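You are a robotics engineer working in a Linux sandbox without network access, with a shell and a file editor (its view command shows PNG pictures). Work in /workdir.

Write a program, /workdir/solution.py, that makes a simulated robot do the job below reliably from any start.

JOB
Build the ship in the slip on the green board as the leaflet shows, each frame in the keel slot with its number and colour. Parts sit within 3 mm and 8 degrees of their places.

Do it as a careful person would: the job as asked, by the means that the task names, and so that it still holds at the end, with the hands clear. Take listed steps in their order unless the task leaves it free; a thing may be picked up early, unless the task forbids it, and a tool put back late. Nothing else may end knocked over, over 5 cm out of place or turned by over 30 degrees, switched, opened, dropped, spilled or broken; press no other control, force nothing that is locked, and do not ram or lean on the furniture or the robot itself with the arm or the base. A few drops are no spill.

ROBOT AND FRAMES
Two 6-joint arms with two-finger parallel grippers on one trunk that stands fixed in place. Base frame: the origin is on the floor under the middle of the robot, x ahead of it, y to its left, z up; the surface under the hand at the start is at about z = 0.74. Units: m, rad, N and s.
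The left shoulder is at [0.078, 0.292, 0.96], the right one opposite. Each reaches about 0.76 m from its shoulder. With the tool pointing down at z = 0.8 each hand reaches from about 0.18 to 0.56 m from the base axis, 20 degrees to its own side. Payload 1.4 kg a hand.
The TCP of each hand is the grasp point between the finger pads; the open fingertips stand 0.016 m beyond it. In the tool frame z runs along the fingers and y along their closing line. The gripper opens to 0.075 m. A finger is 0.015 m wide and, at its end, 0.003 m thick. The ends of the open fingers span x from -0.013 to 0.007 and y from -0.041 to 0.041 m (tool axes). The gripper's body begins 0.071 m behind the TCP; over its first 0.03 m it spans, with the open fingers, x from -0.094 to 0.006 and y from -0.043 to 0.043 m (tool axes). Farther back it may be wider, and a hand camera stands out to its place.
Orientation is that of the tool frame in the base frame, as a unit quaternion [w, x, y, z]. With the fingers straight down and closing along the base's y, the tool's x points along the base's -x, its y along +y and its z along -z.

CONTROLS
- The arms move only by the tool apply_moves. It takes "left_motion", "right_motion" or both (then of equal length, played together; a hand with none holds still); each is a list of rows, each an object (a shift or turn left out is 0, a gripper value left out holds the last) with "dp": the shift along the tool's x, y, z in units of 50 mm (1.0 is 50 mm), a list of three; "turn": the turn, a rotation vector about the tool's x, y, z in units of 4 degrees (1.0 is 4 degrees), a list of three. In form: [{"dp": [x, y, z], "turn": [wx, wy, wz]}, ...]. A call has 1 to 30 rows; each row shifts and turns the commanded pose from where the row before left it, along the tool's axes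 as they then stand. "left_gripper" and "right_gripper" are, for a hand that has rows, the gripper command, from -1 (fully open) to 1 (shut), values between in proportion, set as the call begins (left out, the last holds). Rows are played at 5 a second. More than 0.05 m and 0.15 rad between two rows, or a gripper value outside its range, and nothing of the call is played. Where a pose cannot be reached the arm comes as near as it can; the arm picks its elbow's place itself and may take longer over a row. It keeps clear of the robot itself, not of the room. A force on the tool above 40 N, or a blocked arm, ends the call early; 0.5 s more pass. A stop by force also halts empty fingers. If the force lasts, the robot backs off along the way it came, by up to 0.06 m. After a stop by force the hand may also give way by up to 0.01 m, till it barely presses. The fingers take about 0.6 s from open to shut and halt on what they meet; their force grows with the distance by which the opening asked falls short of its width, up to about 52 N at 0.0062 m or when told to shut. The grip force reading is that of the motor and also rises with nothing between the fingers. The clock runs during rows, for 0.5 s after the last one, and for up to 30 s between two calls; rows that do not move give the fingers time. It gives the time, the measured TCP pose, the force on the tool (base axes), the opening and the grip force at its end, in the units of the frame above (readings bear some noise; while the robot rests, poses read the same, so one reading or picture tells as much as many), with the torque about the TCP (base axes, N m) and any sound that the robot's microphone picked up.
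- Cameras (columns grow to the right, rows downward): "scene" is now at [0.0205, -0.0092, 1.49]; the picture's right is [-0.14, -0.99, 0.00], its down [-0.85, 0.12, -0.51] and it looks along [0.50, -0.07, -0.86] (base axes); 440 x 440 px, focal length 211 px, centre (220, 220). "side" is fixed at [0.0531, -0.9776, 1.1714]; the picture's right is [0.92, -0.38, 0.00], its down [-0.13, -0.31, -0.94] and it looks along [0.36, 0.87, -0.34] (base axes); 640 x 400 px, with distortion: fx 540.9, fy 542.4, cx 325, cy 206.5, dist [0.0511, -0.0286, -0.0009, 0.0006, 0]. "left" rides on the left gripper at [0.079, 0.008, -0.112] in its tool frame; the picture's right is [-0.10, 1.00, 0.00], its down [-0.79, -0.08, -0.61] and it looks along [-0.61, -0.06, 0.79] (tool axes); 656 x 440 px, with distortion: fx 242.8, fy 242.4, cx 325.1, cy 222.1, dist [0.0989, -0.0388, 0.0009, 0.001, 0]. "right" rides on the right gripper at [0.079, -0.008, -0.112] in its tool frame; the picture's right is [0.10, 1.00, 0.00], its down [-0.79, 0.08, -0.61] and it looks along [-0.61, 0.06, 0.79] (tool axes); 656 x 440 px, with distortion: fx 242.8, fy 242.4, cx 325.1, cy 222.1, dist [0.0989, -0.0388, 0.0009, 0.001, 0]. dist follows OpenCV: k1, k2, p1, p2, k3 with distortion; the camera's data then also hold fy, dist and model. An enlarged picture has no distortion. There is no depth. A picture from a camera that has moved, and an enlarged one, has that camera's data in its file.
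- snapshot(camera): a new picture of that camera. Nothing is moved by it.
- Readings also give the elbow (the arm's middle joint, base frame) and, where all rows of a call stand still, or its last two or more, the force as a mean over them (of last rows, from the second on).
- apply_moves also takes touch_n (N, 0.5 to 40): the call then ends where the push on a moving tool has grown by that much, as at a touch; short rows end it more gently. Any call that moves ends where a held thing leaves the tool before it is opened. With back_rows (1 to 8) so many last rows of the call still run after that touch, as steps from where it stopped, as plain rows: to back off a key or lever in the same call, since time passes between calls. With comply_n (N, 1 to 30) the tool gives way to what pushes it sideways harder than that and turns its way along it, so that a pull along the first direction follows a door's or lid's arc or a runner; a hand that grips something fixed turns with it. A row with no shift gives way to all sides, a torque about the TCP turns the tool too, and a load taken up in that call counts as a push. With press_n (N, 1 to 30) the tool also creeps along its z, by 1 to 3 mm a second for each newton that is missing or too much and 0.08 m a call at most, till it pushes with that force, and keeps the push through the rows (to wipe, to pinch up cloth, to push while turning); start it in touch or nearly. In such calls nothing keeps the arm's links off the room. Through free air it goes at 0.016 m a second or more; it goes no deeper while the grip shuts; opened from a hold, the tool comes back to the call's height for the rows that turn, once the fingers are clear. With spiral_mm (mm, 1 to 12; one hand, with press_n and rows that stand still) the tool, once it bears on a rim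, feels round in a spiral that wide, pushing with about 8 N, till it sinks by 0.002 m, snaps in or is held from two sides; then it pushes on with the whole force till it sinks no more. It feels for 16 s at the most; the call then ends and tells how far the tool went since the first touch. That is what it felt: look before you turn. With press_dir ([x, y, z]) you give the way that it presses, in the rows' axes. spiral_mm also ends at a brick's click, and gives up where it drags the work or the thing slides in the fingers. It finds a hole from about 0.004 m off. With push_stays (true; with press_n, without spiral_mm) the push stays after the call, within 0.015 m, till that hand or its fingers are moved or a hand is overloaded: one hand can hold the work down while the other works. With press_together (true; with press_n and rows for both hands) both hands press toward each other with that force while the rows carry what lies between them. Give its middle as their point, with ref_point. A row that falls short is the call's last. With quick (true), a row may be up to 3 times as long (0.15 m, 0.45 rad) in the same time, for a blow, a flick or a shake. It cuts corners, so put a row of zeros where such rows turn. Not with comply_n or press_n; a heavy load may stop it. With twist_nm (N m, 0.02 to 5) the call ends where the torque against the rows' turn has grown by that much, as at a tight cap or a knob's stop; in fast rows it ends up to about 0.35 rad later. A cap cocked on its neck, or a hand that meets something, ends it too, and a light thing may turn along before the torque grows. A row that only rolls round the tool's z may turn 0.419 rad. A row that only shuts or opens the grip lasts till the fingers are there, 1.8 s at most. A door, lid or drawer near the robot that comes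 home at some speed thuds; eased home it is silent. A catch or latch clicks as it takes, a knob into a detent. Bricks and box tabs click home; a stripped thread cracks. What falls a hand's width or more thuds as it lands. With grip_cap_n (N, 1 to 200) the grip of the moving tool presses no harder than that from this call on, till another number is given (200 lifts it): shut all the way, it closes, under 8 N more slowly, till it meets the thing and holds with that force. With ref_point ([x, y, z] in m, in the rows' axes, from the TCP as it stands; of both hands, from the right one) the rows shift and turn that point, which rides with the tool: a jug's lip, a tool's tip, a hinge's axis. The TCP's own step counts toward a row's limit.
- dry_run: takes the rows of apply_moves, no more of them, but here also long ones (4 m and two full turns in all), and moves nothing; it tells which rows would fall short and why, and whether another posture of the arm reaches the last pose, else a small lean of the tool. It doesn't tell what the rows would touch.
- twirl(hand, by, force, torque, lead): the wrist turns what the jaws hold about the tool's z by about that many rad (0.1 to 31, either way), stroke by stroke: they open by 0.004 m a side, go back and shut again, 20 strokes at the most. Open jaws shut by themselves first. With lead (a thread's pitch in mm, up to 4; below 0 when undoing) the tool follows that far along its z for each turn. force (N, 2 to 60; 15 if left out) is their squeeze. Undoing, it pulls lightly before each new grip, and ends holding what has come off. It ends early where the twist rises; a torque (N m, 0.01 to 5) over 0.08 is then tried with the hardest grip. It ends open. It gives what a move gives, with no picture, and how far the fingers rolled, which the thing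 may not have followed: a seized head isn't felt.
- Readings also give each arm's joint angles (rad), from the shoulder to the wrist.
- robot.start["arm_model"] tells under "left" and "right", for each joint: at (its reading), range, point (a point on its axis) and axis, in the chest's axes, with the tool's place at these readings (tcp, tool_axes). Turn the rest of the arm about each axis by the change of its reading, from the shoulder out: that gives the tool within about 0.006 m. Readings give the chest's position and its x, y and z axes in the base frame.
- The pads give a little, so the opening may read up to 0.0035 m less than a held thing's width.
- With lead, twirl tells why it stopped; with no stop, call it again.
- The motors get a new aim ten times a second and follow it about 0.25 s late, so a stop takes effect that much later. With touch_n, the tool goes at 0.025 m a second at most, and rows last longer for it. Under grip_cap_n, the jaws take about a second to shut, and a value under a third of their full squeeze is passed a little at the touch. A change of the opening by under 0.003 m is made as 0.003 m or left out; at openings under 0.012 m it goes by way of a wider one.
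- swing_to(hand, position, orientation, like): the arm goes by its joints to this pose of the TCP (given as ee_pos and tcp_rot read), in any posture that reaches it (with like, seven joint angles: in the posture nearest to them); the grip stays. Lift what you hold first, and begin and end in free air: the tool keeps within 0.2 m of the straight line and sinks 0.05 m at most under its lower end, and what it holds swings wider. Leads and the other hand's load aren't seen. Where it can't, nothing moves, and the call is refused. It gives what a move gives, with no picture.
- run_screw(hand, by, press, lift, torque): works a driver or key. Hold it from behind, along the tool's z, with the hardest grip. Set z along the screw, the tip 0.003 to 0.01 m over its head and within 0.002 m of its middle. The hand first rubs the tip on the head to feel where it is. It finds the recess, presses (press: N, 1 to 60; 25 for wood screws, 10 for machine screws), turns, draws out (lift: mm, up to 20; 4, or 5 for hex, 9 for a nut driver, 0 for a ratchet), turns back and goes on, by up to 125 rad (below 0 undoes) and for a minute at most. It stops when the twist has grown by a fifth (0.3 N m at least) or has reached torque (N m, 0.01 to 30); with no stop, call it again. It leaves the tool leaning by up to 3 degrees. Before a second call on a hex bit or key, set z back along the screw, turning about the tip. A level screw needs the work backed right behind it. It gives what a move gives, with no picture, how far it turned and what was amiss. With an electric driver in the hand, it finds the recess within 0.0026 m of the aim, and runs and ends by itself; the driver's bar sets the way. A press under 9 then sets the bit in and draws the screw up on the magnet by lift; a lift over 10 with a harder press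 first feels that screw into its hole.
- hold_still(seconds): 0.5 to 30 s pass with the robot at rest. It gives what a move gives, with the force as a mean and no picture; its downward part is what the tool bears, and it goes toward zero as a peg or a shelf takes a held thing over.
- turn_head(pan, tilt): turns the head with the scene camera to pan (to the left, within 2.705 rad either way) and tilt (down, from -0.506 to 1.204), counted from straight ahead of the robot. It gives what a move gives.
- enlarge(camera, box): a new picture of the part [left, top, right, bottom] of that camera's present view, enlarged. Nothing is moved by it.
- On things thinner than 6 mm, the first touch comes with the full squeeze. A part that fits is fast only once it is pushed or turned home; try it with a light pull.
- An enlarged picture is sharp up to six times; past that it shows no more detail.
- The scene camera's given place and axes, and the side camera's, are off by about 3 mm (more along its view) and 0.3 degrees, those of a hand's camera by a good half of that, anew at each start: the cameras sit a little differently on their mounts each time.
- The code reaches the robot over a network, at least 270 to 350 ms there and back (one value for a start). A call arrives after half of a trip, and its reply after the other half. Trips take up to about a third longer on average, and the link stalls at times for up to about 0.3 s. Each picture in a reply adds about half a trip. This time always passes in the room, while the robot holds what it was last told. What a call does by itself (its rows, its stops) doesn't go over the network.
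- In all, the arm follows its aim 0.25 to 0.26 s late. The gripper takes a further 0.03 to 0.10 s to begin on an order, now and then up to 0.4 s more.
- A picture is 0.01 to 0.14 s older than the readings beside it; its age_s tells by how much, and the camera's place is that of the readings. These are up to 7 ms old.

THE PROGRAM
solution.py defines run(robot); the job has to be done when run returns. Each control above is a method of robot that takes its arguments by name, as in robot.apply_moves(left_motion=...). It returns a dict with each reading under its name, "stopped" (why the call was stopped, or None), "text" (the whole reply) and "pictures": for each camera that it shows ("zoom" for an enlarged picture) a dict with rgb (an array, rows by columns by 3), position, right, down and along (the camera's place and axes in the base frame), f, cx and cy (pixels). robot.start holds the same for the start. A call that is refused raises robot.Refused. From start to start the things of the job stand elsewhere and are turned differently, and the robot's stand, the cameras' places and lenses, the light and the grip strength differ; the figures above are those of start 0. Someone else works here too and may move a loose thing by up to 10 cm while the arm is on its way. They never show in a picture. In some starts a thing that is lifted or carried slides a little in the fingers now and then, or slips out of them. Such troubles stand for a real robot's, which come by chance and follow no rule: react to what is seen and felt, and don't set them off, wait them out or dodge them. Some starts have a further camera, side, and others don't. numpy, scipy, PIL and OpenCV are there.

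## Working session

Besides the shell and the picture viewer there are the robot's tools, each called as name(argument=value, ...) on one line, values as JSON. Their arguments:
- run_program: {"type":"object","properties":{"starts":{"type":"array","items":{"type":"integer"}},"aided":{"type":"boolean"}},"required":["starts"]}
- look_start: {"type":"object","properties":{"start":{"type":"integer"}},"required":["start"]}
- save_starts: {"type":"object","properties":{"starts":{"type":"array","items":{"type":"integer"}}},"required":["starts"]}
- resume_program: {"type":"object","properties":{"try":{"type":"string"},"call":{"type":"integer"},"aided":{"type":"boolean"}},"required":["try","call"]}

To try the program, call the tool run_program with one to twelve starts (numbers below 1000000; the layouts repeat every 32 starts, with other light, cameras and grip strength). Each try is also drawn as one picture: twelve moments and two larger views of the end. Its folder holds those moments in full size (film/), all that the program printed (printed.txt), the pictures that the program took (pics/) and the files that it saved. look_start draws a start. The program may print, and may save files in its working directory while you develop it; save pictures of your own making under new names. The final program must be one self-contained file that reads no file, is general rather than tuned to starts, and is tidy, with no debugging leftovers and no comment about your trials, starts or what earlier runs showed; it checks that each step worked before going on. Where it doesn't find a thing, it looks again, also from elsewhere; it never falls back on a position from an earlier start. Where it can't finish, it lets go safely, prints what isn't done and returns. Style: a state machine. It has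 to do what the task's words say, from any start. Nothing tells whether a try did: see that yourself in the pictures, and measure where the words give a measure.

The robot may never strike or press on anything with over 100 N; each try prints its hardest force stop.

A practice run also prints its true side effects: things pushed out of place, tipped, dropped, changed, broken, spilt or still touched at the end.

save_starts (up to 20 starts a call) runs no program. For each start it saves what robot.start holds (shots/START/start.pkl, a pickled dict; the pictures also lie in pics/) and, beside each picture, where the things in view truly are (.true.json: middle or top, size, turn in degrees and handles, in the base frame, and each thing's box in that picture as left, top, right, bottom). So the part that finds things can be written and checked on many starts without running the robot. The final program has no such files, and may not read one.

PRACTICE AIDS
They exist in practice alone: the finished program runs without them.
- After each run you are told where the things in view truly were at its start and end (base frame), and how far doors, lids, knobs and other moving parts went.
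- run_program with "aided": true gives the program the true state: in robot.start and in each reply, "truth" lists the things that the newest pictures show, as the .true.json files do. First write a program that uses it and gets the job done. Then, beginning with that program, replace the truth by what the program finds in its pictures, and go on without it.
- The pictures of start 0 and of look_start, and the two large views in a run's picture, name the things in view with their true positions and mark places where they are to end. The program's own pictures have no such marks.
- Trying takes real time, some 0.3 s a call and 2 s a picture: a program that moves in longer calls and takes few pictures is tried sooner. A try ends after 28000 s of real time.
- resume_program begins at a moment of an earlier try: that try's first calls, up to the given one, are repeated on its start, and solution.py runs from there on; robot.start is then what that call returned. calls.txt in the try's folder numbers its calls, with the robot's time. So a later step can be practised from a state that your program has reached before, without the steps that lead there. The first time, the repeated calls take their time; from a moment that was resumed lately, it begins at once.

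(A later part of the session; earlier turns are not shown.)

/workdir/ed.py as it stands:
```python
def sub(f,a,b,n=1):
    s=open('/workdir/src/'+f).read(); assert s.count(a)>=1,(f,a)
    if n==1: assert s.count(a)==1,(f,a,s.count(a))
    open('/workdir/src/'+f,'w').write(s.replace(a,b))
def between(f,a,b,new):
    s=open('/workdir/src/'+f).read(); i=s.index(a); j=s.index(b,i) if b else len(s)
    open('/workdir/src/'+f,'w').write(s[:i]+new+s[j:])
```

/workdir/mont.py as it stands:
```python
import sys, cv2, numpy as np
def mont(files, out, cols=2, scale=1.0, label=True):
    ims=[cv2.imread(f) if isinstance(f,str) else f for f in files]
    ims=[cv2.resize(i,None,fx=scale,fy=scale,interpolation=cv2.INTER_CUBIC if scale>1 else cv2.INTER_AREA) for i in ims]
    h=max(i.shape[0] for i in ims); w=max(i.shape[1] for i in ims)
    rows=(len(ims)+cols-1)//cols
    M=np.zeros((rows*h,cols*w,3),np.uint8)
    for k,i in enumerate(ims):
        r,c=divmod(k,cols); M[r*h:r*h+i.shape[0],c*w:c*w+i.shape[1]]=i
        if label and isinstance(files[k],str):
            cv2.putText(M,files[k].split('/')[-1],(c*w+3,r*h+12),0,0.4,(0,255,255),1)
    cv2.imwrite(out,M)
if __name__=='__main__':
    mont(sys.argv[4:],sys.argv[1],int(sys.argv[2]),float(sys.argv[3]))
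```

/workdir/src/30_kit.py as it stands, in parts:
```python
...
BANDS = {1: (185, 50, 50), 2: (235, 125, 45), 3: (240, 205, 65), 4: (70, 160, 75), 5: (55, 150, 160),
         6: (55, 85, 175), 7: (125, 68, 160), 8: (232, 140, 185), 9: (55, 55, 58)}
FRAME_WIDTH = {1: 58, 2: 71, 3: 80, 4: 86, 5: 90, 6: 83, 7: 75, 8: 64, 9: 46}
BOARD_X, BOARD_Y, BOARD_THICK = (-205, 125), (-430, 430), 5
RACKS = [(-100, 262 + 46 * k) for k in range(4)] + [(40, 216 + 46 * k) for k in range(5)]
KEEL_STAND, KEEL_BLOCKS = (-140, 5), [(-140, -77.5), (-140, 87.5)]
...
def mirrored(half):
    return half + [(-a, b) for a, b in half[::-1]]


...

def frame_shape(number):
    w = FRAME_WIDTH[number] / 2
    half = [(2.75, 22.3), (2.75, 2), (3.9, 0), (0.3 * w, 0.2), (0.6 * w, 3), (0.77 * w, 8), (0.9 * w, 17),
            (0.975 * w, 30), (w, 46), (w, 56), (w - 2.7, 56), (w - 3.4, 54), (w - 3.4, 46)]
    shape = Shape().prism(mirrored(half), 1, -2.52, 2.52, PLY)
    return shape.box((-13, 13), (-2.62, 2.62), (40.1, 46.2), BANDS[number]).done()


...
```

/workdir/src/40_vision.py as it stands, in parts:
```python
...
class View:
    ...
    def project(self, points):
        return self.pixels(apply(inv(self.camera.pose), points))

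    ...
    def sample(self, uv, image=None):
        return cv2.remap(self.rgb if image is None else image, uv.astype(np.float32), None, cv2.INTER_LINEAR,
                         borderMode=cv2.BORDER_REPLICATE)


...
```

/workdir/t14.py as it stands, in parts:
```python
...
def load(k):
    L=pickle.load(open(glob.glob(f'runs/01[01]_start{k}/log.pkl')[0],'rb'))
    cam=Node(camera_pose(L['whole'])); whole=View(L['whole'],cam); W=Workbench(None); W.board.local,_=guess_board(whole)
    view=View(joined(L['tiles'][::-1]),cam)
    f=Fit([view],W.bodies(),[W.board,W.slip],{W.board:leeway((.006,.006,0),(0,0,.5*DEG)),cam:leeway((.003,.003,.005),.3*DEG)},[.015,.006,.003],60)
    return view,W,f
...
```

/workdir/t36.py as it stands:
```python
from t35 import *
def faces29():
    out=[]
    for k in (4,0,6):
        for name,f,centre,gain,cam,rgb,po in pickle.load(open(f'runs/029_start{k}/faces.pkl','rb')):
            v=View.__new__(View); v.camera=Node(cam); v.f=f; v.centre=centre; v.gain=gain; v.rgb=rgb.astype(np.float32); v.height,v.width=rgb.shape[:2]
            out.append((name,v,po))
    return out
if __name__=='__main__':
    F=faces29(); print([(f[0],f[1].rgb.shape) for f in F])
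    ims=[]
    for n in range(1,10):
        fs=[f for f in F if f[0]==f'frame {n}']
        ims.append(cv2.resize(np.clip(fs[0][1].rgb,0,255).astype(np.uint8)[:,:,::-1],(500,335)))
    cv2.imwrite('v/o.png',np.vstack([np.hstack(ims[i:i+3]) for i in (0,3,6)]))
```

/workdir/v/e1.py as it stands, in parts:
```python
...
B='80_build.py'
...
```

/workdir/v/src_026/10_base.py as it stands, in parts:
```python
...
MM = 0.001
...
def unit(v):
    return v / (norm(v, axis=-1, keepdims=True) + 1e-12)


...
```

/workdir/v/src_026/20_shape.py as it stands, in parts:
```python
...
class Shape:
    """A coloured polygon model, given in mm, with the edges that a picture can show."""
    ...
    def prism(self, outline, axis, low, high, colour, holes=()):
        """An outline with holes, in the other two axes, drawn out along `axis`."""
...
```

View /workdir/v/o.png

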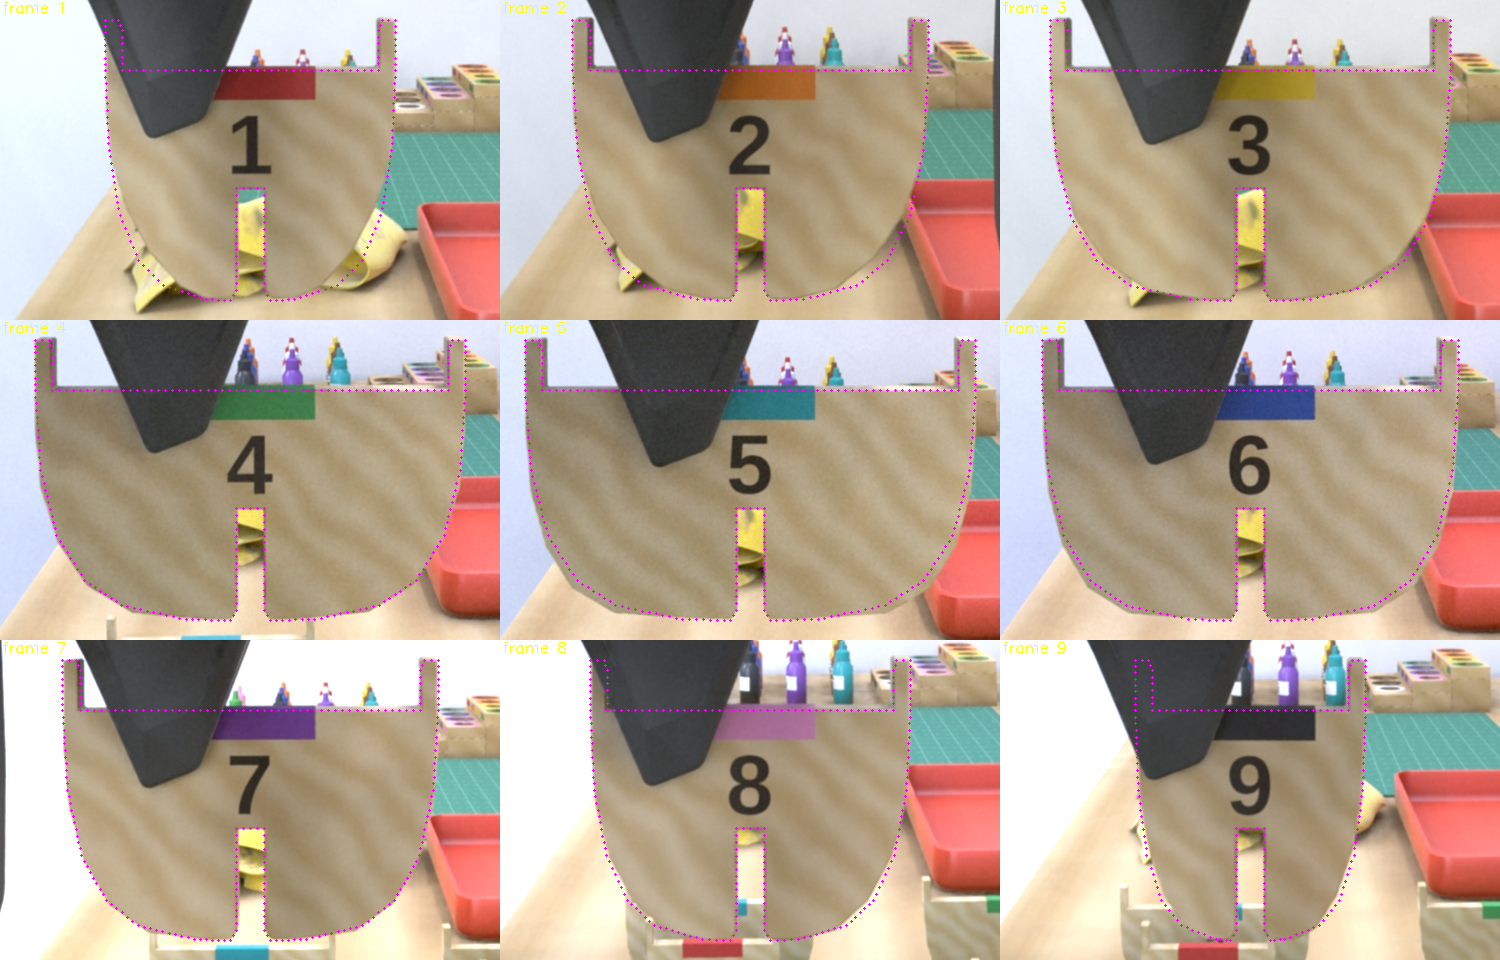

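```bash
cd /workdir && cat > t38.py <<'E'
from t36 import *
TP=pickle.load(open('v/faceposes.pkl','rb')); F=faces29(); seen={}
G={}
for name,v,po in F:
    i=seen[name]=seen.get(name,-1)+1; T=TP[name][i]; s=10; side=np.sign((inv(T)@v.camera.pose)[1,3])
    xs,zs=np.meshgrid(np.arange(-50,50,1/s),np.arange(-4,60,1/s)); pts=np.stack([xs,np.full_like(xs,2.52*side),zs],-1)*MM
    im=cv2.GaussianBlur(np.log(v.sample(v.project(pts@T[:3,:3].T+T[:3,3]))+10),(0,0),2.5)
    g=np.sqrt((cv2.Sobel(im,5,1,0)**2+cv2.Sobel(im,5,0,1)**2).sum(2)); G.setdefault(name,[]).append(np.minimum(g,.25))
def outline(w,p,N,z0,H):
    t=np.linspace(0,np.pi/2,N+1); return np.c_[2.75*0+w*np.sin(t)**(2/p), z0+H*(1-np.abs(np.cos(t))**(2/p))]
def score(n,o):
    pts=np.vstack([np.linspace(a,b,int(norm(a-b)*3)+2) for a,b in zip(o[:-1],o[1:])]); pts=pts[(pts[:,0]>5)&(pts[:,1]<38)]
    pts=np.vstack([pts,pts*(-1,1)]); uv=((pts+(50,4))*10).astype(np.float32)[None]
    return np.mean([cv2.remap(g,uv,None,cv2.INTER_LINEAR).mean() for g in G[f'frame {n}']])
from scipy.optimize import minimize
for N in (4,5,6,7,8,9,10,12):
    res=[]
    for n in range(1,10):
        w=FRAME_WIDTH[n]/2
        b=max((score(n,outline(w,p,N,0,46)),p) for p in np.arange(1.6,4.4,.03))
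        r=minimize(lambda x:-score(n,outline(w+x[0],b[1]+.1*x[1],N,x[2],46-x[2])),[0,0,0],method='Nelder-Mead',options=dict(initial_simplex=np.vstack([np.zeros(3),.3*np.eye(3)])))
        res.append((-r.fun,b[1]+.1*r.x[1],r.x[0],r.x[2]))
    res=np.array(res); print(N,res[:,0].mean().round(4),'p',res[:,1].round(2),'dw',res[:,2].round(1),'z0',res[:,3].round(1))
E
python3 t38.py
```

```text
4 0.2359 p [2.25 2.41 2.67 3.06 3.61 3.45 3.   2.71 2.75] dw [ 0.5  0.5  0.4  0.1  0.1  0.1  0.   0.2 -0.2] z0 [-1.8 -1.2 -1.2 -0.9 -0.7 -0.8 -1.2 -1.3 -1.5]
5 0.235 p [2.27 2.45 2.72 3.1  3.64 3.46 3.05 2.86 2.77] dw [ 0.2  0.2  0.2 -0.1 -0.2 -0.2 -0.2 -0.2 -0.4] z0 [-1.5 -0.8 -0.8 -0.6 -0.4 -0.5 -0.8 -0.3 -1.1]
6 0.2398 p [2.29 2.43 2.73 3.13 3.63 3.49 3.11 2.78 2.86] dw [ 0.2  0.3  0.1 -0.2 -0.3 -0.2 -0.3 -0.1 -0.5] z0 [-1.2 -0.7 -0.6 -0.4 -0.3 -0.3 -0.5 -0.7 -0.9]
7 0.2393 p [2.29 2.51 2.71 3.11 3.66 3.49 3.09 2.78 2.83] dw [ 0.1  0.   0.  -0.3 -0.4 -0.3 -0.4 -0.2 -0.6] z0 [-1.2 -0.3 -0.6 -0.4 -0.2 -0.2 -0.4 -0.7 -0.9]
8 0.2399 p [2.28 2.51 2.72 3.14 3.68 3.51 3.14 2.86 2.87] dw [ 0.1 -0.1  0.  -0.4 -0.5 -0.4 -0.5 -0.3 -0.6] z0 [-1.2 -0.6 -0.6 -0.3 -0.1 -0.2 -0.4 -0.3 -0.8]
9 0.2402 p [2.32 2.5  2.71 3.13 3.67 3.5  3.15 2.75 2.85] dw [-0.1 -0.1 -0.  -0.4 -0.5 -0.4 -0.5 -0.1 -0.7] z0 [-1.  -0.6 -0.5 -0.3 -0.1 -0.1 -0.4 -0.6 -0.9]
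10 0.2402 p [2.32 2.45 2.71 3.13 3.7  3.51 3.14 2.79 2.83] dw [-0.1  0.1 -0.  -0.4 -0.6 -0.4 -0.5 -0.2 -0.6] z0 [-1.  -0.4 -0.5 -0.3 -0.1 -0.1 -0.4 -0.5 -0.9]
12 0.241 p [2.31 2.51 2.71 3.15 3.67 3.52 3.13 2.79 2.84] dw [-0.  -0.2 -0.1 -0.4 -0.6 -0.5 -0.6 -0.2 -0.7] z0 [-1.  -0.5 -0.5 -0.2 -0.1 -0.1 -0.4 -0.4 -0.8]
```

```bash
cd /workdir && cat > t39.py <<'E'
from t36 import *
from scipy.optimize import least_squares
TP=pickle.load(open('v/faceposes.pkl','rb')); F=faces29(); seen={}
P0=dict(zip(range(1,10),[2.2,2.45,2.7,3.1,3.6,3.45,3.1,2.75,2.75]))
def outline(w,p,N,z0=0,x0=0):
    t=np.linspace(0,np.pi/2,N+1); return np.c_[x0+(w-x0)*np.sin(t)**(2/p), z0+(46-z0)*(1-np.abs(np.cos(t))**(2/p))]
E={}
for name,v,po in F:
    n=int(name[-1]); i=seen[name]=seen.get(name,-1)+1; T=TP[name][i]; side=np.sign((inv(T)@v.camera.pose)[1,3])
    o=outline(FRAME_WIDTH[n]/2,P0[n],400,-.5); L=np.r_[0,np.cumsum(norm(np.diff(o,axis=0),axis=1))]; s=np.arange(5,L[-1]-6,.4)
    c=np.c_[np.interp(s,L,o[:,0]),np.interp(s,L,o[:,1])]; tg=unit(np.gradient(c,axis=0)); nr=np.c_[tg[:,1],-tg[:,0]]
    for sx in (1,-1):
        d=np.arange(-1.6,1.6,.05); q=(c[:,None]+d[None,:,None]*nr[:,None])*(sx,1)
        pts=np.stack([q[...,0],np.full(q.shape[:2],2.52*side),q[...,1]],-1)*MM
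        im=cv2.GaussianBlur(np.log(v.sample(v.project(pts@T[:3,:3].T+T[:3,3]))+10),(0,0),sigmaX=2,sigmaY=.8)
        g=norm(np.gradient(im,axis=1),axis=2); k=g.argmax(1); ok=(k>2)&(k<len(d)-3)&(g.max(1)>.008)
        E.setdefault(n,[]).append((q[np.arange(len(k)),k]*(sx,1))[ok])
def dist(pts,o):
    a,b=o[:-1],o[1:]; t=np.clip(np.sum((pts[:,None]-a)*(b-a),2)/np.sum((b-a)**2,1),0,1); d=pts[:,None]-a-t[...,None]*(b-a)
    k=norm(d,axis=2).argmin(1); d=d[np.arange(len(k)),k]; e=unit(b-a)[k]; return d[:,0]*e[:,1]-d[:,1]*e[:,0]
np.set_printoptions(linewidth=200,suppress=True)
for N in (4,5,6,7,8):
  for x0 in (0,2.75):
    res=[]
    for n in range(1,10):
        pts=np.vstack(E[n]); r=least_squares(lambda x:dist(pts,outline(FRAME_WIDTH[n]/2+x[0],x[1],N,x[2],x0)),[0,P0[n],0],loss='cauchy',f_scale=.15)
        res.append((np.median(abs(r.fun)),*r.x))
    res=np.array(res); print(N,x0,res[:,0].mean().round(3),'p',res[:,2].round(2),'dw',res[:,1].round(1),'z0',res[:,3].round(1))
pickle.dump(E,open('v/edges.pkl','wb'))
im=np.full((750,1500,3),255,np.uint8)
for n in range(1,10):
    for p in np.vstack(E[n]): cv2.circle(im,(int(20+p[0]*16+(n-1)*85),int(700-p[1]*16)),1,BANDS[n][::-1],-1)
cv2.imwrite('v/o.png',im)
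E
python3 t39.py
```

```text
4 0 0.161 p [2.22 2.42 2.66 3.09 3.42 3.3  3.01 2.66 2.55] dw [0.7 0.7 0.7 0.5 0.5 0.5 0.5 0.5 0.2] z0 [-1.8 -1.2 -1.1 -0.7 -0.7 -0.7 -0.9 -1.4 -1.9]
4 2.75 0.152 p [2.13 2.3  2.56 2.94 3.35 3.29 2.87 2.56 2.41] dw [0.7 0.8 0.7 0.6 0.5 0.4 0.5 0.5 0.2] z0 [-1.3 -0.9 -0.9 -0.7 -0.6 -0.6 -0.8 -1.  -1.4]
5 0 0.158 p [2.24 2.4  2.67 3.02 3.49 3.36 2.97 2.65 2.57] dw [0.5 0.5 0.4 0.2 0.2 0.2 0.3 0.3 0. ] z0 [-1.3 -0.8 -0.7 -0.4 -0.3 -0.3 -0.6 -1.  -1.7]
5 2.75 0.141 p [2.14 2.32 2.58 2.93 3.4  3.25 2.86 2.54 2.44] dw [0.5 0.5 0.4 0.2 0.2 0.2 0.3 0.3 0.1] z0 [-0.9 -0.5 -0.5 -0.3 -0.2 -0.2 -0.4 -0.8 -1. ]
6 0 0.243 p [2.2  2.43 2.68 3.04 3.48 3.34 2.98 2.67 2.48] dw [ 0.   0.3  0.2 -0.  -0.1 -0.   0.1  0.2 -0.1] z0 [ 0.  -0.6 -0.5 -0.3 -0.2 -0.2 -0.4 -0.8 -1.7]
6 2.75 0.152 p [2.15 2.33 2.6  2.94 3.38 3.25 2.87 2.56 2.46] dw [ 0.4  0.4  0.3  0.  -0.1 -0.1  0.1  0.2 -0. ] z0 [-0.7 -0.3 -0.3 -0.2 -0.1 -0.1 -0.3 -0.6 -0.8]
7 0 0.2 p [2.29 2.44 2.7  3.13 3.62 3.44 3.05 2.71 2.55] dw [ 0.3  0.2  0.  -0.2 -0.2 -0.2 -0.1  0.1 -0.1] z0 [-0.7 -0.5  0.  -0.2 -0.  -0.1 -0.3 -0.7 -1.8]
7 2.75 0.156 p [2.15 2.33 2.61 3.01 3.5  3.35 2.92 2.59 2.45] dw [ 0.4  0.3  0.2 -0.1 -0.2 -0.2  0.   0.1 -0. ] z0 [-0.7 -0.3 -0.3 -0.1  0.  -0.  -0.2 -0.5 -0.8]
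8 0 0.237 p [2.2  2.29 2.66 3.06 3.53 3.36 3.03 2.64 2.65] dw [ 0.   0.5  0.1 -0.1 -0.2 -0.2 -0.1  0.1 -0.2] z0 [ 0.  -1.6 -0.6 -0.2 -0.1 -0.1 -0.3 -0.9 -0.8]
8 2.75 0.162 p [2.32 2.34 2.6  2.96 3.43 3.26 2.88 2.57 2.42] dw [ 0.   0.3  0.1 -0.1 -0.2 -0.2  0.   0.  -0. ] z0 [-0.  -0.2 -0.2 -0.1  0.  -0.  -0.2 -0.2 -0.9]/workdir/t39.py:6: RuntimeWarning: divide by zero encountered in power
  t=np.linspace(0,np.pi/2,N+1); return np.c_[x0+(w-x0)*np.sin(t)**(2/p), z0+(46-z0)*(1-np.abs(np.cos(t))**(2/p))]
/workdir/t39.py:19: RuntimeWarning: overflow encountered in square
  a,b=o[:-1],o[1:]; t=np.clip(np.sum((pts[:,None]-a)*(b-a),2)/np.sum((b-a)**2,1),0,1); d=pts[:,None]-a-t[...,None]*(b-a)
/workdir/t39.py:19: RuntimeWarning: invalid value encountered in divide
  a,b=o[:-1],o[1:]; t=np.clip(np.sum((pts[:,None]-a)*(b-a),2)/np.sum((b-a)**2,1),0,1); d=pts[:,None]-a-t[...,None]*(b-a)
numpy/linalg/_linalg.py:2828: RuntimeWarning: overflow encountered in multiply
  s = (x.conj() * x).real
lib:94: RuntimeWarning: invalid value encountered in divide
/workdir/t39.py:6: RuntimeWarning: overflow encountered in power
  t=np.linspace(0,np.pi/2,N+1); return np.c_[x0+(w-x0)*np.sin(t)**(2/p), z0+(46-z0)*(1-np.abs(np.cos(t))**(2/p))]
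```

```bash
cd /workdir && cat > t40.py <<'E'
from dev import *
from scipy.optimize import least_squares
E=pickle.load(open('v/edges.pkl','rb'))
P0=dict(zip(range(1,10),[2.2,2.45,2.7,3.1,3.6,3.45,3.1,2.75,2.65]))
def dist(pts,o):
    a,b=o[:-1],o[1:]; t=np.clip(np.sum((pts[:,None]-a)*(b-a),2)/np.sum((b-a)**2,1),0,1); d=pts[:,None]-a-t[...,None]*(b-a)
    k=norm(d,axis=2).argmin(1); d=d[np.arange(len(k)),k]; e=unit(b-a)[k]; return d[:,0]*e[:,1]-d[:,1]*e[:,0]
np.set_printoptions(linewidth=200,suppress=True,precision=2)
def mk(n,zs,p,dw=0):
    w=FRAME_WIDTH[n]/2+dw; zs=np.array(zs); return np.vstack([(3.9,0),np.c_[w*(1-(1-zs/46)**p)**(1/p),zs],(w,46)])
for z0 in ([1.8,6.5,14,24,35],[1.8,6.5,14,28],[1,4,9,16,25,35]):
    f=lambda x:np.concatenate([dist(np.vstack(E[n]),mk(n,x[9:-1],x[n-1],x[-1])) for n in range(1,10)])
    r=least_squares(f,np.r_[list(P0.values()),z0,0],loss='cauchy',f_scale=.12); print(np.median(abs(r.fun)),r.x)
for n in (1,3,5,7,9):
    pts=np.vstack(E[n]); o=mk(n,[1.8,6.5,14,24,35],P0[n])
    r=least_squares(lambda x:np.r_[dist(pts,np.vstack([o[0],x.reshape(-1,2),o[-1]])),.02*(x-o[1:-1].ravel())],o[1:-1].ravel(),loss='cauchy',f_scale=.12); print(n,np.median(abs(r.fun)).round(3),r.x.reshape(-1,2).tolist().__repr__()[:0],r.x[::2]/FRAME_WIDTH[n]*2,r.x[1::2])
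E
python3 t40.py
```

```text
0.19077608695421644 [ 2.22  2.66  2.93  3.22  3.65  3.51  3.21  2.94  2.85  1.17  5.3  13.22 26.61 35.11 -0.19]
0.2298126536726668 [ 4.21  2.57  2.84  3.15  3.58  3.42  3.12  2.89  2.74  1.37  6.4  14.02 28.02  0.02]
0.2091707346104943 [14.04  2.54  2.7   3.15  3.6   3.41  3.12  2.86  2.77  1.11  3.86  7.66 15.94 26.22 35.09 -0.17]
1 0.065  [0.44 0.69 0.86 0.96 1.  ] [ 1.1   9.3  18.43 28.11 37.8 ]
3 0.06  [0.5  0.73 0.88 0.97 1.  ] [ 1.51  7.72 16.38 26.85 37.98]
5 0.088  [0.6  0.79 0.91 0.98 1.  ] [ 1.3   6.29 14.78 25.57 38.26]
7 0.087  [0.54 0.76 0.89 0.97 1.  ] [ 1.32  7.19 15.72 26.51 38.24]
9 0.071  [0.51 0.74 0.88 0.97 1.  ] [ 0.92  8.57 17.83 27.76 39.67]/workdir/t40.py:10: RuntimeWarning: invalid value encountered in power
  w=FRAME_WIDTH[n]/2+dw; zs=np.array(zs); return np.vstack([(3.9,0),np.c_[w*(1-(1-zs/46)**p)**(1/p),zs],(w,46)])
```

```bash
cd /workdir && cat >> t40.py <<'E'
print()
A=np.c_[[.44,.69,.86,.96,1],[1.1,9.3,18.4,28.1,37.8]]; B=np.c_[[.6,.79,.91,.98,1],[1.3,6.3,14.8,25.6,38.2]]
def mk(n,x):
    s=np.r_[0,x[20:23],1,x[23:27]][n-1]; w=FRAME_WIDTH[n]/2; v=(x[:10]*(1-s)+x[10:20]*s).reshape(5,2)*(w,1)
    return np.vstack([(3.9,0),v,(w,46)])
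r=least_squares(lambda x:np.concatenate([dist(np.vstack(E[n]),mk(n,x)) for n in range(1,10)]),np.r_[A.ravel(),B.ravel(),.2,.4,.7,.9,.7,.45,.4],loss='cauchy',f_scale=.12)
np.set_printoptions(precision=3); print(np.median(abs(r.fun)),r.x[:10],r.x[10:20],r.x[20:]); print([np.median(abs(dist(np.vstack(E[n]),mk(n,r.x)))).round(2) for n in range(1,10)])
E
python3 t40.py 2>/dev/null | tail -3
```

```text
0.08072349570258339 [ 0.427  1.483  0.688  8.985  0.859 18.132  0.964 28.098  0.999 38.237] [ 0.601  1.338  0.794  6.231  0.911 14.629  0.978 25.635  0.999 37.835] [0.151 0.418 0.681 0.908 0.655 0.429 0.347]
[np.float64(0.08), np.float64(0.07), np.float64(0.07), np.float64(0.09), np.float64(0.08), np.float64(0.06), np.float64(0.09), np.float64(0.07), np.float64(0.14)]
```

```bash
cd /workdir && python3 - <<'E'
from ed import *
sub('src/30_kit.py','FRAME_WIDTH = {1: 58, 2: 71, 3: 80, 4: 86, 5: 90, 6: 83, 7: 75, 8: 64, 9: 46}\n','FRAME_WIDTH = {1: 58, 2: 71, 3: 80, 4: 86, 5: 90, 6: 83, 7: 75, 8: 64, 9: 46}\nFRAME_FULLNESS = {1: 0, 2: 0.15, 3: 0.42, 4: 0.68, 5: 1, 6: 0.91, 7: 0.66, 8: 0.43, 9: 0.35}\n')
between('src/30_kit.py','def frame_shape(number):','    shape = Shape().prism(mirrored(half), 1','''def frame_shape(number):
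    w, fullness = FRAME_WIDTH[number] / 2, FRAME_FULLNESS[number]
    lean = np.array([(0.427 * w, 1.48), (0.688 * w, 8.99), (0.859 * w, 18.13), (0.964 * w, 28.1), (w, 38.2)])
    full = np.array([(0.601 * w, 1.34), (0.794 * w, 6.23), (0.911 * w, 14.63), (0.978 * w, 25.64), (w, 37.8)])
    half = [(2.75, 22.3), (2.75, 2), (3.9, 0), *(lean + fullness * (full - lean)),
            (w, 56), (w - 2.7, 56), (w - 3.4, 54), (w - 3.4, 46)]
''')
E
cat ed.py; sed -n '/^def frame_shape/,/^def deck/p' src/30_kit.py
cat > t41.py <<'E'
import re,sys,glob
for d in sys.argv[1:]:
    print('==',d); cur=None; out=''
    for l in open(f'runs/{d}/log.txt'):
        m=re.match(r'\[.*\] (\w+) (.*)',l)
        if m:
            st=m[1]
            if st=='work_in': out=m[2]+':'
            elif out and st=='release': pass
            elif out and st!='check': print(out,'->',st if st!='choose' else ''); out=''
        m=re.match(r'\s+gate (\S+) f\d+ \[(.*?)\](\[.*?\])? r',l)
        if m and out and st=='work_in':
            g=[float(x) for x in m[2].split()]; out+=f' {g[2]:.1f}'+(f'/{float(m[3][1:-1].split()[2]):.1f}' if m[3] else '')
        if 'TRUTH' in l and out: out+=' | T '+l.split('[')[1].split(']')[0].split(',')[2]
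E
python3 t41.py 027_start1 026_start0 026_start6 026_start4
```

```text
def sub(f,a,b,n=1):
    s=open('/workdir/src/'+f).read(); assert s.count(a)>=1,(f,a)
    if n==1: assert s.count(a)==1,(f,a,s.count(a))
    open('/workdir/src/'+f,'w').write(s.replace(a,b))
def between(f,a,b,new):
    s=open('/workdir/src/'+f).read(); i=s.index(a); j=s.index(b,i) if b else len(s)
    open('/workdir/src/'+f,'w').write(s[:i]+new+s[j:])
def frame_shape(number):
    w = FRAME_WIDTH[number] / 2
    half = [(2.75, 22.3), (2.75, 2), (3.9, 0), (0.3 * w, 0.2), (0.6 * w, 3), (0.77 * w, 8), (0.9 * w, 17),
            (0.975 * w, 30), (w, 46), (w, 56), (w - 2.7, 56), (w - 3.4, 54), (w - 3.4, 46)]
    shape = Shape().prism(mirrored(half), 1, -2.52, 2.52, PLY)
    return shape.box((-13, 13), (-2.62, 2.62), (40.1, 46.2), BANDS[number]).done()


def deck_shape(side, holes, hatch_y, hatch_half, socket_y, rings):
== 027_start1
keel: 21.8/34.1 6.4/20.1 0.6/6.5 0.5/1.4 | T  0.797 -> 
frame 1: 51.5 35.3 20.7 20.7 20.7 20.7 20.7 20.7 20.6 20.7 20.6 20.7 20.7 20.7 20.7 20.7 20.7 20.8 20.7 20.8 20.7 20.8 20.6 20.7 20.7 20.7 20.7 20.7 20.6 20.7 20.7 20.6 20.6 20.8 20.8 20.7 -> recover
frame 1: 51.2 33.9 20.8 20.7 20.7 20.6 20.5 20.5 20.5 20.6 20.6 20.7 20.5 21.9 20.6 20.7 20.7 20.6 20.7 20.7 20.5 20.5 20.5 20.5 20.5 20.6 20.5 20.5 20.6 20.5 20.5 20.5 20.5 20.5 20.5 20.5 -> recover
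frame 1: 15.2 4.2 -1.2 | T  0.773 -> 
frame 1: 49.3 33.6 19.3 1.0 0.6 | T  0.803 -> 
frame 2: 50.1 34.4 22.4 18.4 0.3 | T  0.803 -> 
frame 3: 49.5 35.1 18.1 2.0 -0.4 | T  0.803 -> 
frame 4: 49.6 33.9 22.5 22.5 17.1 0.4 | T  0.803 -> 
frame 5: 48.8 28.7 18.2 2.8 -0.5 | T  0.803 -> 
frame 6: 49.2 35.6 20.9 21.0 20.9 21.0 20.9 21.1 31.1 21.1 20.8 21.0 19.1 7.7 7.2 7.0 5.9 12.7 12.6 12.2 12.0 13.0 12.7 12.3 12.2 14.3 13.6 13.3 13.2 19.5 11.3 10.9 10.8 12.0 11.7 11.5 -> recover
frame 6: 48.1 35.9 21.8 35.7 31.2 21.8 21.6 21.7 21.0 22.3 22.2 22.1 21.9 22.6 22.1 22.1 22.1 22.0 22.2 22.0 22.3 21.9 22.2 22.0 22.1 22.1 22.1 22.1 22.2 22.0 22.2 22.0 22.2 22.1 22.1 22.1 -> recover
frame 6: 16.6 9.7 9.9 10.1 5.1 0.8 | T  0.773 -> 
frame 6: 49.6 36.7 21.8 21.9 21.9 21.9 21.7 21.9 21.8 21.8 21.9 21.8 22.0 21.8 22.0 21.8 27.8 21.9 21.9 21.9 21.8 21.8 22.0 21.7 21.9 21.7 21.9 21.8 21.8 21.7 21.9 29.6 22.1 21.9 21.8 21.8 -> recover
frame 6: 48.7 36.0 22.7 22.4 22.4 22.7 22.4 22.7 22.4 22.7 22.4 22.3 22.9 22.6 22.8 22.6 22.4 22.7 22.6 22.7 22.7 22.4 22.7 22.3 22.7 22.4 22.4 22.4 22.3 22.5 22.6 22.8 22.7 22.7 22.5 22.5 -> recover
frame 6: 16.2 5.0 0.5 | T  0.773 -> 
frame 6: 48.9 37.4 29.7 22.1 22.2 22.1 22.2 22.1 22.0 22.1 22.2 22.2 22.1 22.2 22.4 22.0 22.2 22.0 22.4 22.1 22.0 22.1 22.1 22.1 22.1 21.9 22.1 22.0 22.3 22.1 22.2 22.1 22.3 17.5 1.1 0.1 | T  0.803 -> 
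frame 7: 51.5 36.6 21.8 21.7 17.1 1.7 -0.2 | T  0.803 -> 
frame 8: 49.6 35.7 22.1 17.0 -0.1 | T  0.803 -> 
frame 9: 6.1 0.1 | T  0.773 -> 
frame 9: 49.6 34.7 16.9 -0.3 | T  0.803 -> 
aft deck: 6.5/6.7 0.1/0.1 | T  0.755 -> 
aft deck: 12.9/21.2 9.0/18.5 1.7/10.4 4.2/9.0 5.1/9.1 4.8/9.1 4.6/9.1 1.2/3.3 0.4/1.8 | T  0.831 -> 
fore deck: 9.8/18.2 9.1/16.3 9.2/17.4 9.5/18.2 9.3/17.7 9.4/17.2 9.1/15.6 9.4/18.6 9.3/17.9 9.1/17.9 9.5/17.3 9.4/17.3 9.3/16.9 9.4/17.4 9.3/18.6 9.7/16.1 2.9/12.2 0.1/2.2 | T  0.831 -> 
deckhouse: 15.0 5.1 0.3 | T  0.839 -> 
grating: 8.8 9.3 9.1 8.8 9.0 1.9 0.5 | T  0.835 -> 
far cask: 7.5 2.6 0.2 | T  0.834 -> 
near cask: 6.5 2.4 0.1 | T  0.803 -> 
capstan: 8.7 0.4 | T  0.836 -> 
aft mast: 17.6 11.7 -0.1 | T  0.835 -> 
fore mast: 20.3 10.6 0.4 | T  0.831 -> 
== 026_start0
keel: 21.8/33.9 14.2/25.3 7.1/20.6 1.1/7.0 -0.0/1.8 | T  0.797 -> 
frame 1: 51.5 35.0 17.2 0.2 | T  0.803 -> 
frame 2: 51.1 32.8 22.5 22.5 16.8 0.2 | T  0.803 -> 
frame 3: 48.5 34.0 20.5 15.5 -0.1 | T  0.803 -> 
frame 4: 49.1 33.9 17.8 -0.3 | T  0.803 -> 
frame 5: 47.1 35.0 21.4 11.3 3.1 -0.2 | T  0.803 -> 
frame 6: 50.1 34.7 20.2 14.9 0.3 | T  0.803 -> 
frame 7: 49.4 37.0 22.0 22.0 22.0 22.0 20.0 11.8 0.1 | T  0.803 -> 
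frame 8: 50.6 36.1 19.3 1.0 -0.1 | T  0.803 -> 
frame 9: 50.7 33.2 28.7 19.4 1.3 0.5 | T  0.803 -> 
aft deck: 5.7/5.5 0.1/0.3 | T  0.755 -> 
aft deck: 10.5/18.8 10.4/19.2 10.5/20.4 4.4/13.4 4.8/10.4 5.4/10.4 1.4/3.7 1.3/2.4 1.3/2.3 1.2/2.3 1.2/2.3 1.1/1.7 | T  0.831 -> 
fore deck: 12.6/21.0 9.4/17.2 9.4/12.1 9.4/12.4 9.5/13.0 9.4/7.9 9.4/16.4 9.5/12.4 9.5/11.0 9.6/15.0 9.5/13.0 5.4/13.7 1.6/9.7 3.6/9.8 4.1/9.9 3.3/9.8 0.8/3.3 0.4/0.7 | T  0.831 -> 
deckhouse: 10.6 4.0 0.6 | T  0.839 -> 
grating: 13.9 3.8 0.1 | T  0.835 -> 
far cask: 9.6 1.0 0.1 | T  0.834 -> 
near cask: 8.7 0.7 | T  0.803 -> 
capstan: 6.0 0.1 | T  0.756 -> 
capstan: 8.6 0.4 | T  0.836 -> 
aft mast: 15.3 7.7 -0.1 | T  0.835 -> 
== 026_start6
keel: 20.6/33.6 9.3/23.1 1.5/6.9 -0.0/3.1 -0.0/0.8 | T  0.797 -> 
frame 1: 49.7 36.2 18.4 0.2 | T  0.803 -> 
frame 2: 51.8 35.6 18.1 -0.1 | T  0.803 -> 
frame 3: 50.3 33.1 18.4 0.2 | T  0.803 -> 
frame 4: 48.4 34.9 17.5 0.1 | T  0.803 -> 
frame 5: 50.0 35.5 22.5 22.6 22.4 17.3 0.4 | T  0.803 -> 
frame 6: 51.1 34.6 22.2 22.2 18.6 0.1 | T  0.803 -> 
frame 7: 44.7 36.1 22.3 22.3 22.3 22.2 22.2 22.4 24.2 22.2 18.8 0.3 | T  0.803 -> 
frame 8: 50.1 35.5 22.4 20.7 15.6 -0.1 | T  0.803 -> 
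frame 9: 48.3 36.6 21.7 19.0 9.2 8.5 8.2 7.8 20.6 27.3 27.6 21.7 24.3 24.1 30.1 31.0 21.8 21.9 21.8 21.9 19.7 10.2 10.0 9.6 -0.3 | T  0.803 -> 
aft deck: 11.1/19.2 9.8/15.1 9.4/16.5 2.8/10.9 7.6/9.7 9.7/16.7 9.3/15.7 9.8/16.9 9.9/17.4 6.1/14.4 7.9/9.9 4.2/12.5 0.6/1.8 0.7/0.7 | T  0.831 -> 
fore deck: 11.4/19.4 9.6/15.6 9.9/17.1 9.3/13.5 10.0/18.1 9.9/17.2 3.2/11.7 3.2/9.6 1.0/4.4 0.7/1.5 | T  0.831 -> 
deckhouse: 13.0 3.8 0.4 | T  0.839 -> 
grating: 13.3 4.2 0.3 | T  0.835 -> 
far cask: 9.0 5.2 -0.6 | T  0.803 -> 
near cask: 6.7 2.7 -0.2 | T  0.835 -> 
capstan: 6.0 1.1 0.3 | T  0.836 -> 
aft mast: 16.8 -> recover
aft mast: 15.2 8.2 -> recover
== 026_start4
keel: 20.3/32.8 14.5/24.3 4.4/18.4 0.5/6.0 0.4/1.5 | T  0.797 -> 
frame 1: 51.8 36.1 19.5 0.1 | T  0.803 -> 
frame 2: 49.3 34.8 16.6 0.1 | T  0.803 -> 
frame 3: 46.4 33.3 23.1 14.7 -0.5 | T  0.803 -> 
frame 4: 49.6 35.1 22.3 22.4 22.4 22.4 22.4 22.5 22.4 22.4 22.4 22.4 22.3 22.4 18.6 1.4 0.4 | T  0.803 -> 
frame 5: 46.9 36.1 21.2 15.6 0.5 | T  0.803 -> 
frame 6: 49.7 33.0 22.2 18.5 -0.3 | T  0.803 -> 
frame 7: 51.2 33.9 22.8 22.8 22.7 17.4 0.8 | T  0.803 -> 
frame 8: 15.8 4.9 0.0 | T  0.773 -> 
frame 8: 50.2 34.2 16.5 0.9 | T  0.803 -> 
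frame 9: 49.9 33.5 23.0 15.6 0.6 | T  0.803 -> 
aft deck: 5.0/5.5 -0.2/0.0 | T  0.755 -> 
aft deck: 11.5/20.6 10.2/15.5 10.1/14.3 9.8/11.2 9.9/15.3 10.0/14.3 10.0/14.9 9.9/15.2 4.2/12.7 8.3/9.8 9.9/14.0 9.7/10.6 6.4/12.4 0.8/1.4 | T  0.831 -> 
fore deck: 11.6/19.8 3.9/12.3 1.0/2.4 0.4/0.4 | T  0.831 -> 
deckhouse: 13.1 3.7 0.2 | T  0.839 -> 
grating: 12.2 4.1 -0.1 | T  0.835 -> 
far cask: 8.1 0.2 | T  0.835 -> 
near cask: 8.7 4.9 0.1 | T  0.803 -> 
capstan: 7.0 0.4 | T  0.836 -> Traceback (most recent call last):
  File "<stdin>", line 2, in <module>
  File "/workdir/ed.py", line 2, in sub
    s=open('/workdir/src/'+f).read(); assert s.count(a)>=1,(f,a)
      ~~~~^^^^^^^^^^^^^^^^^^^
FileNotFoundError: [Errno 2] No such file or directory: '/workdir/src/src/30_kit.py'
```

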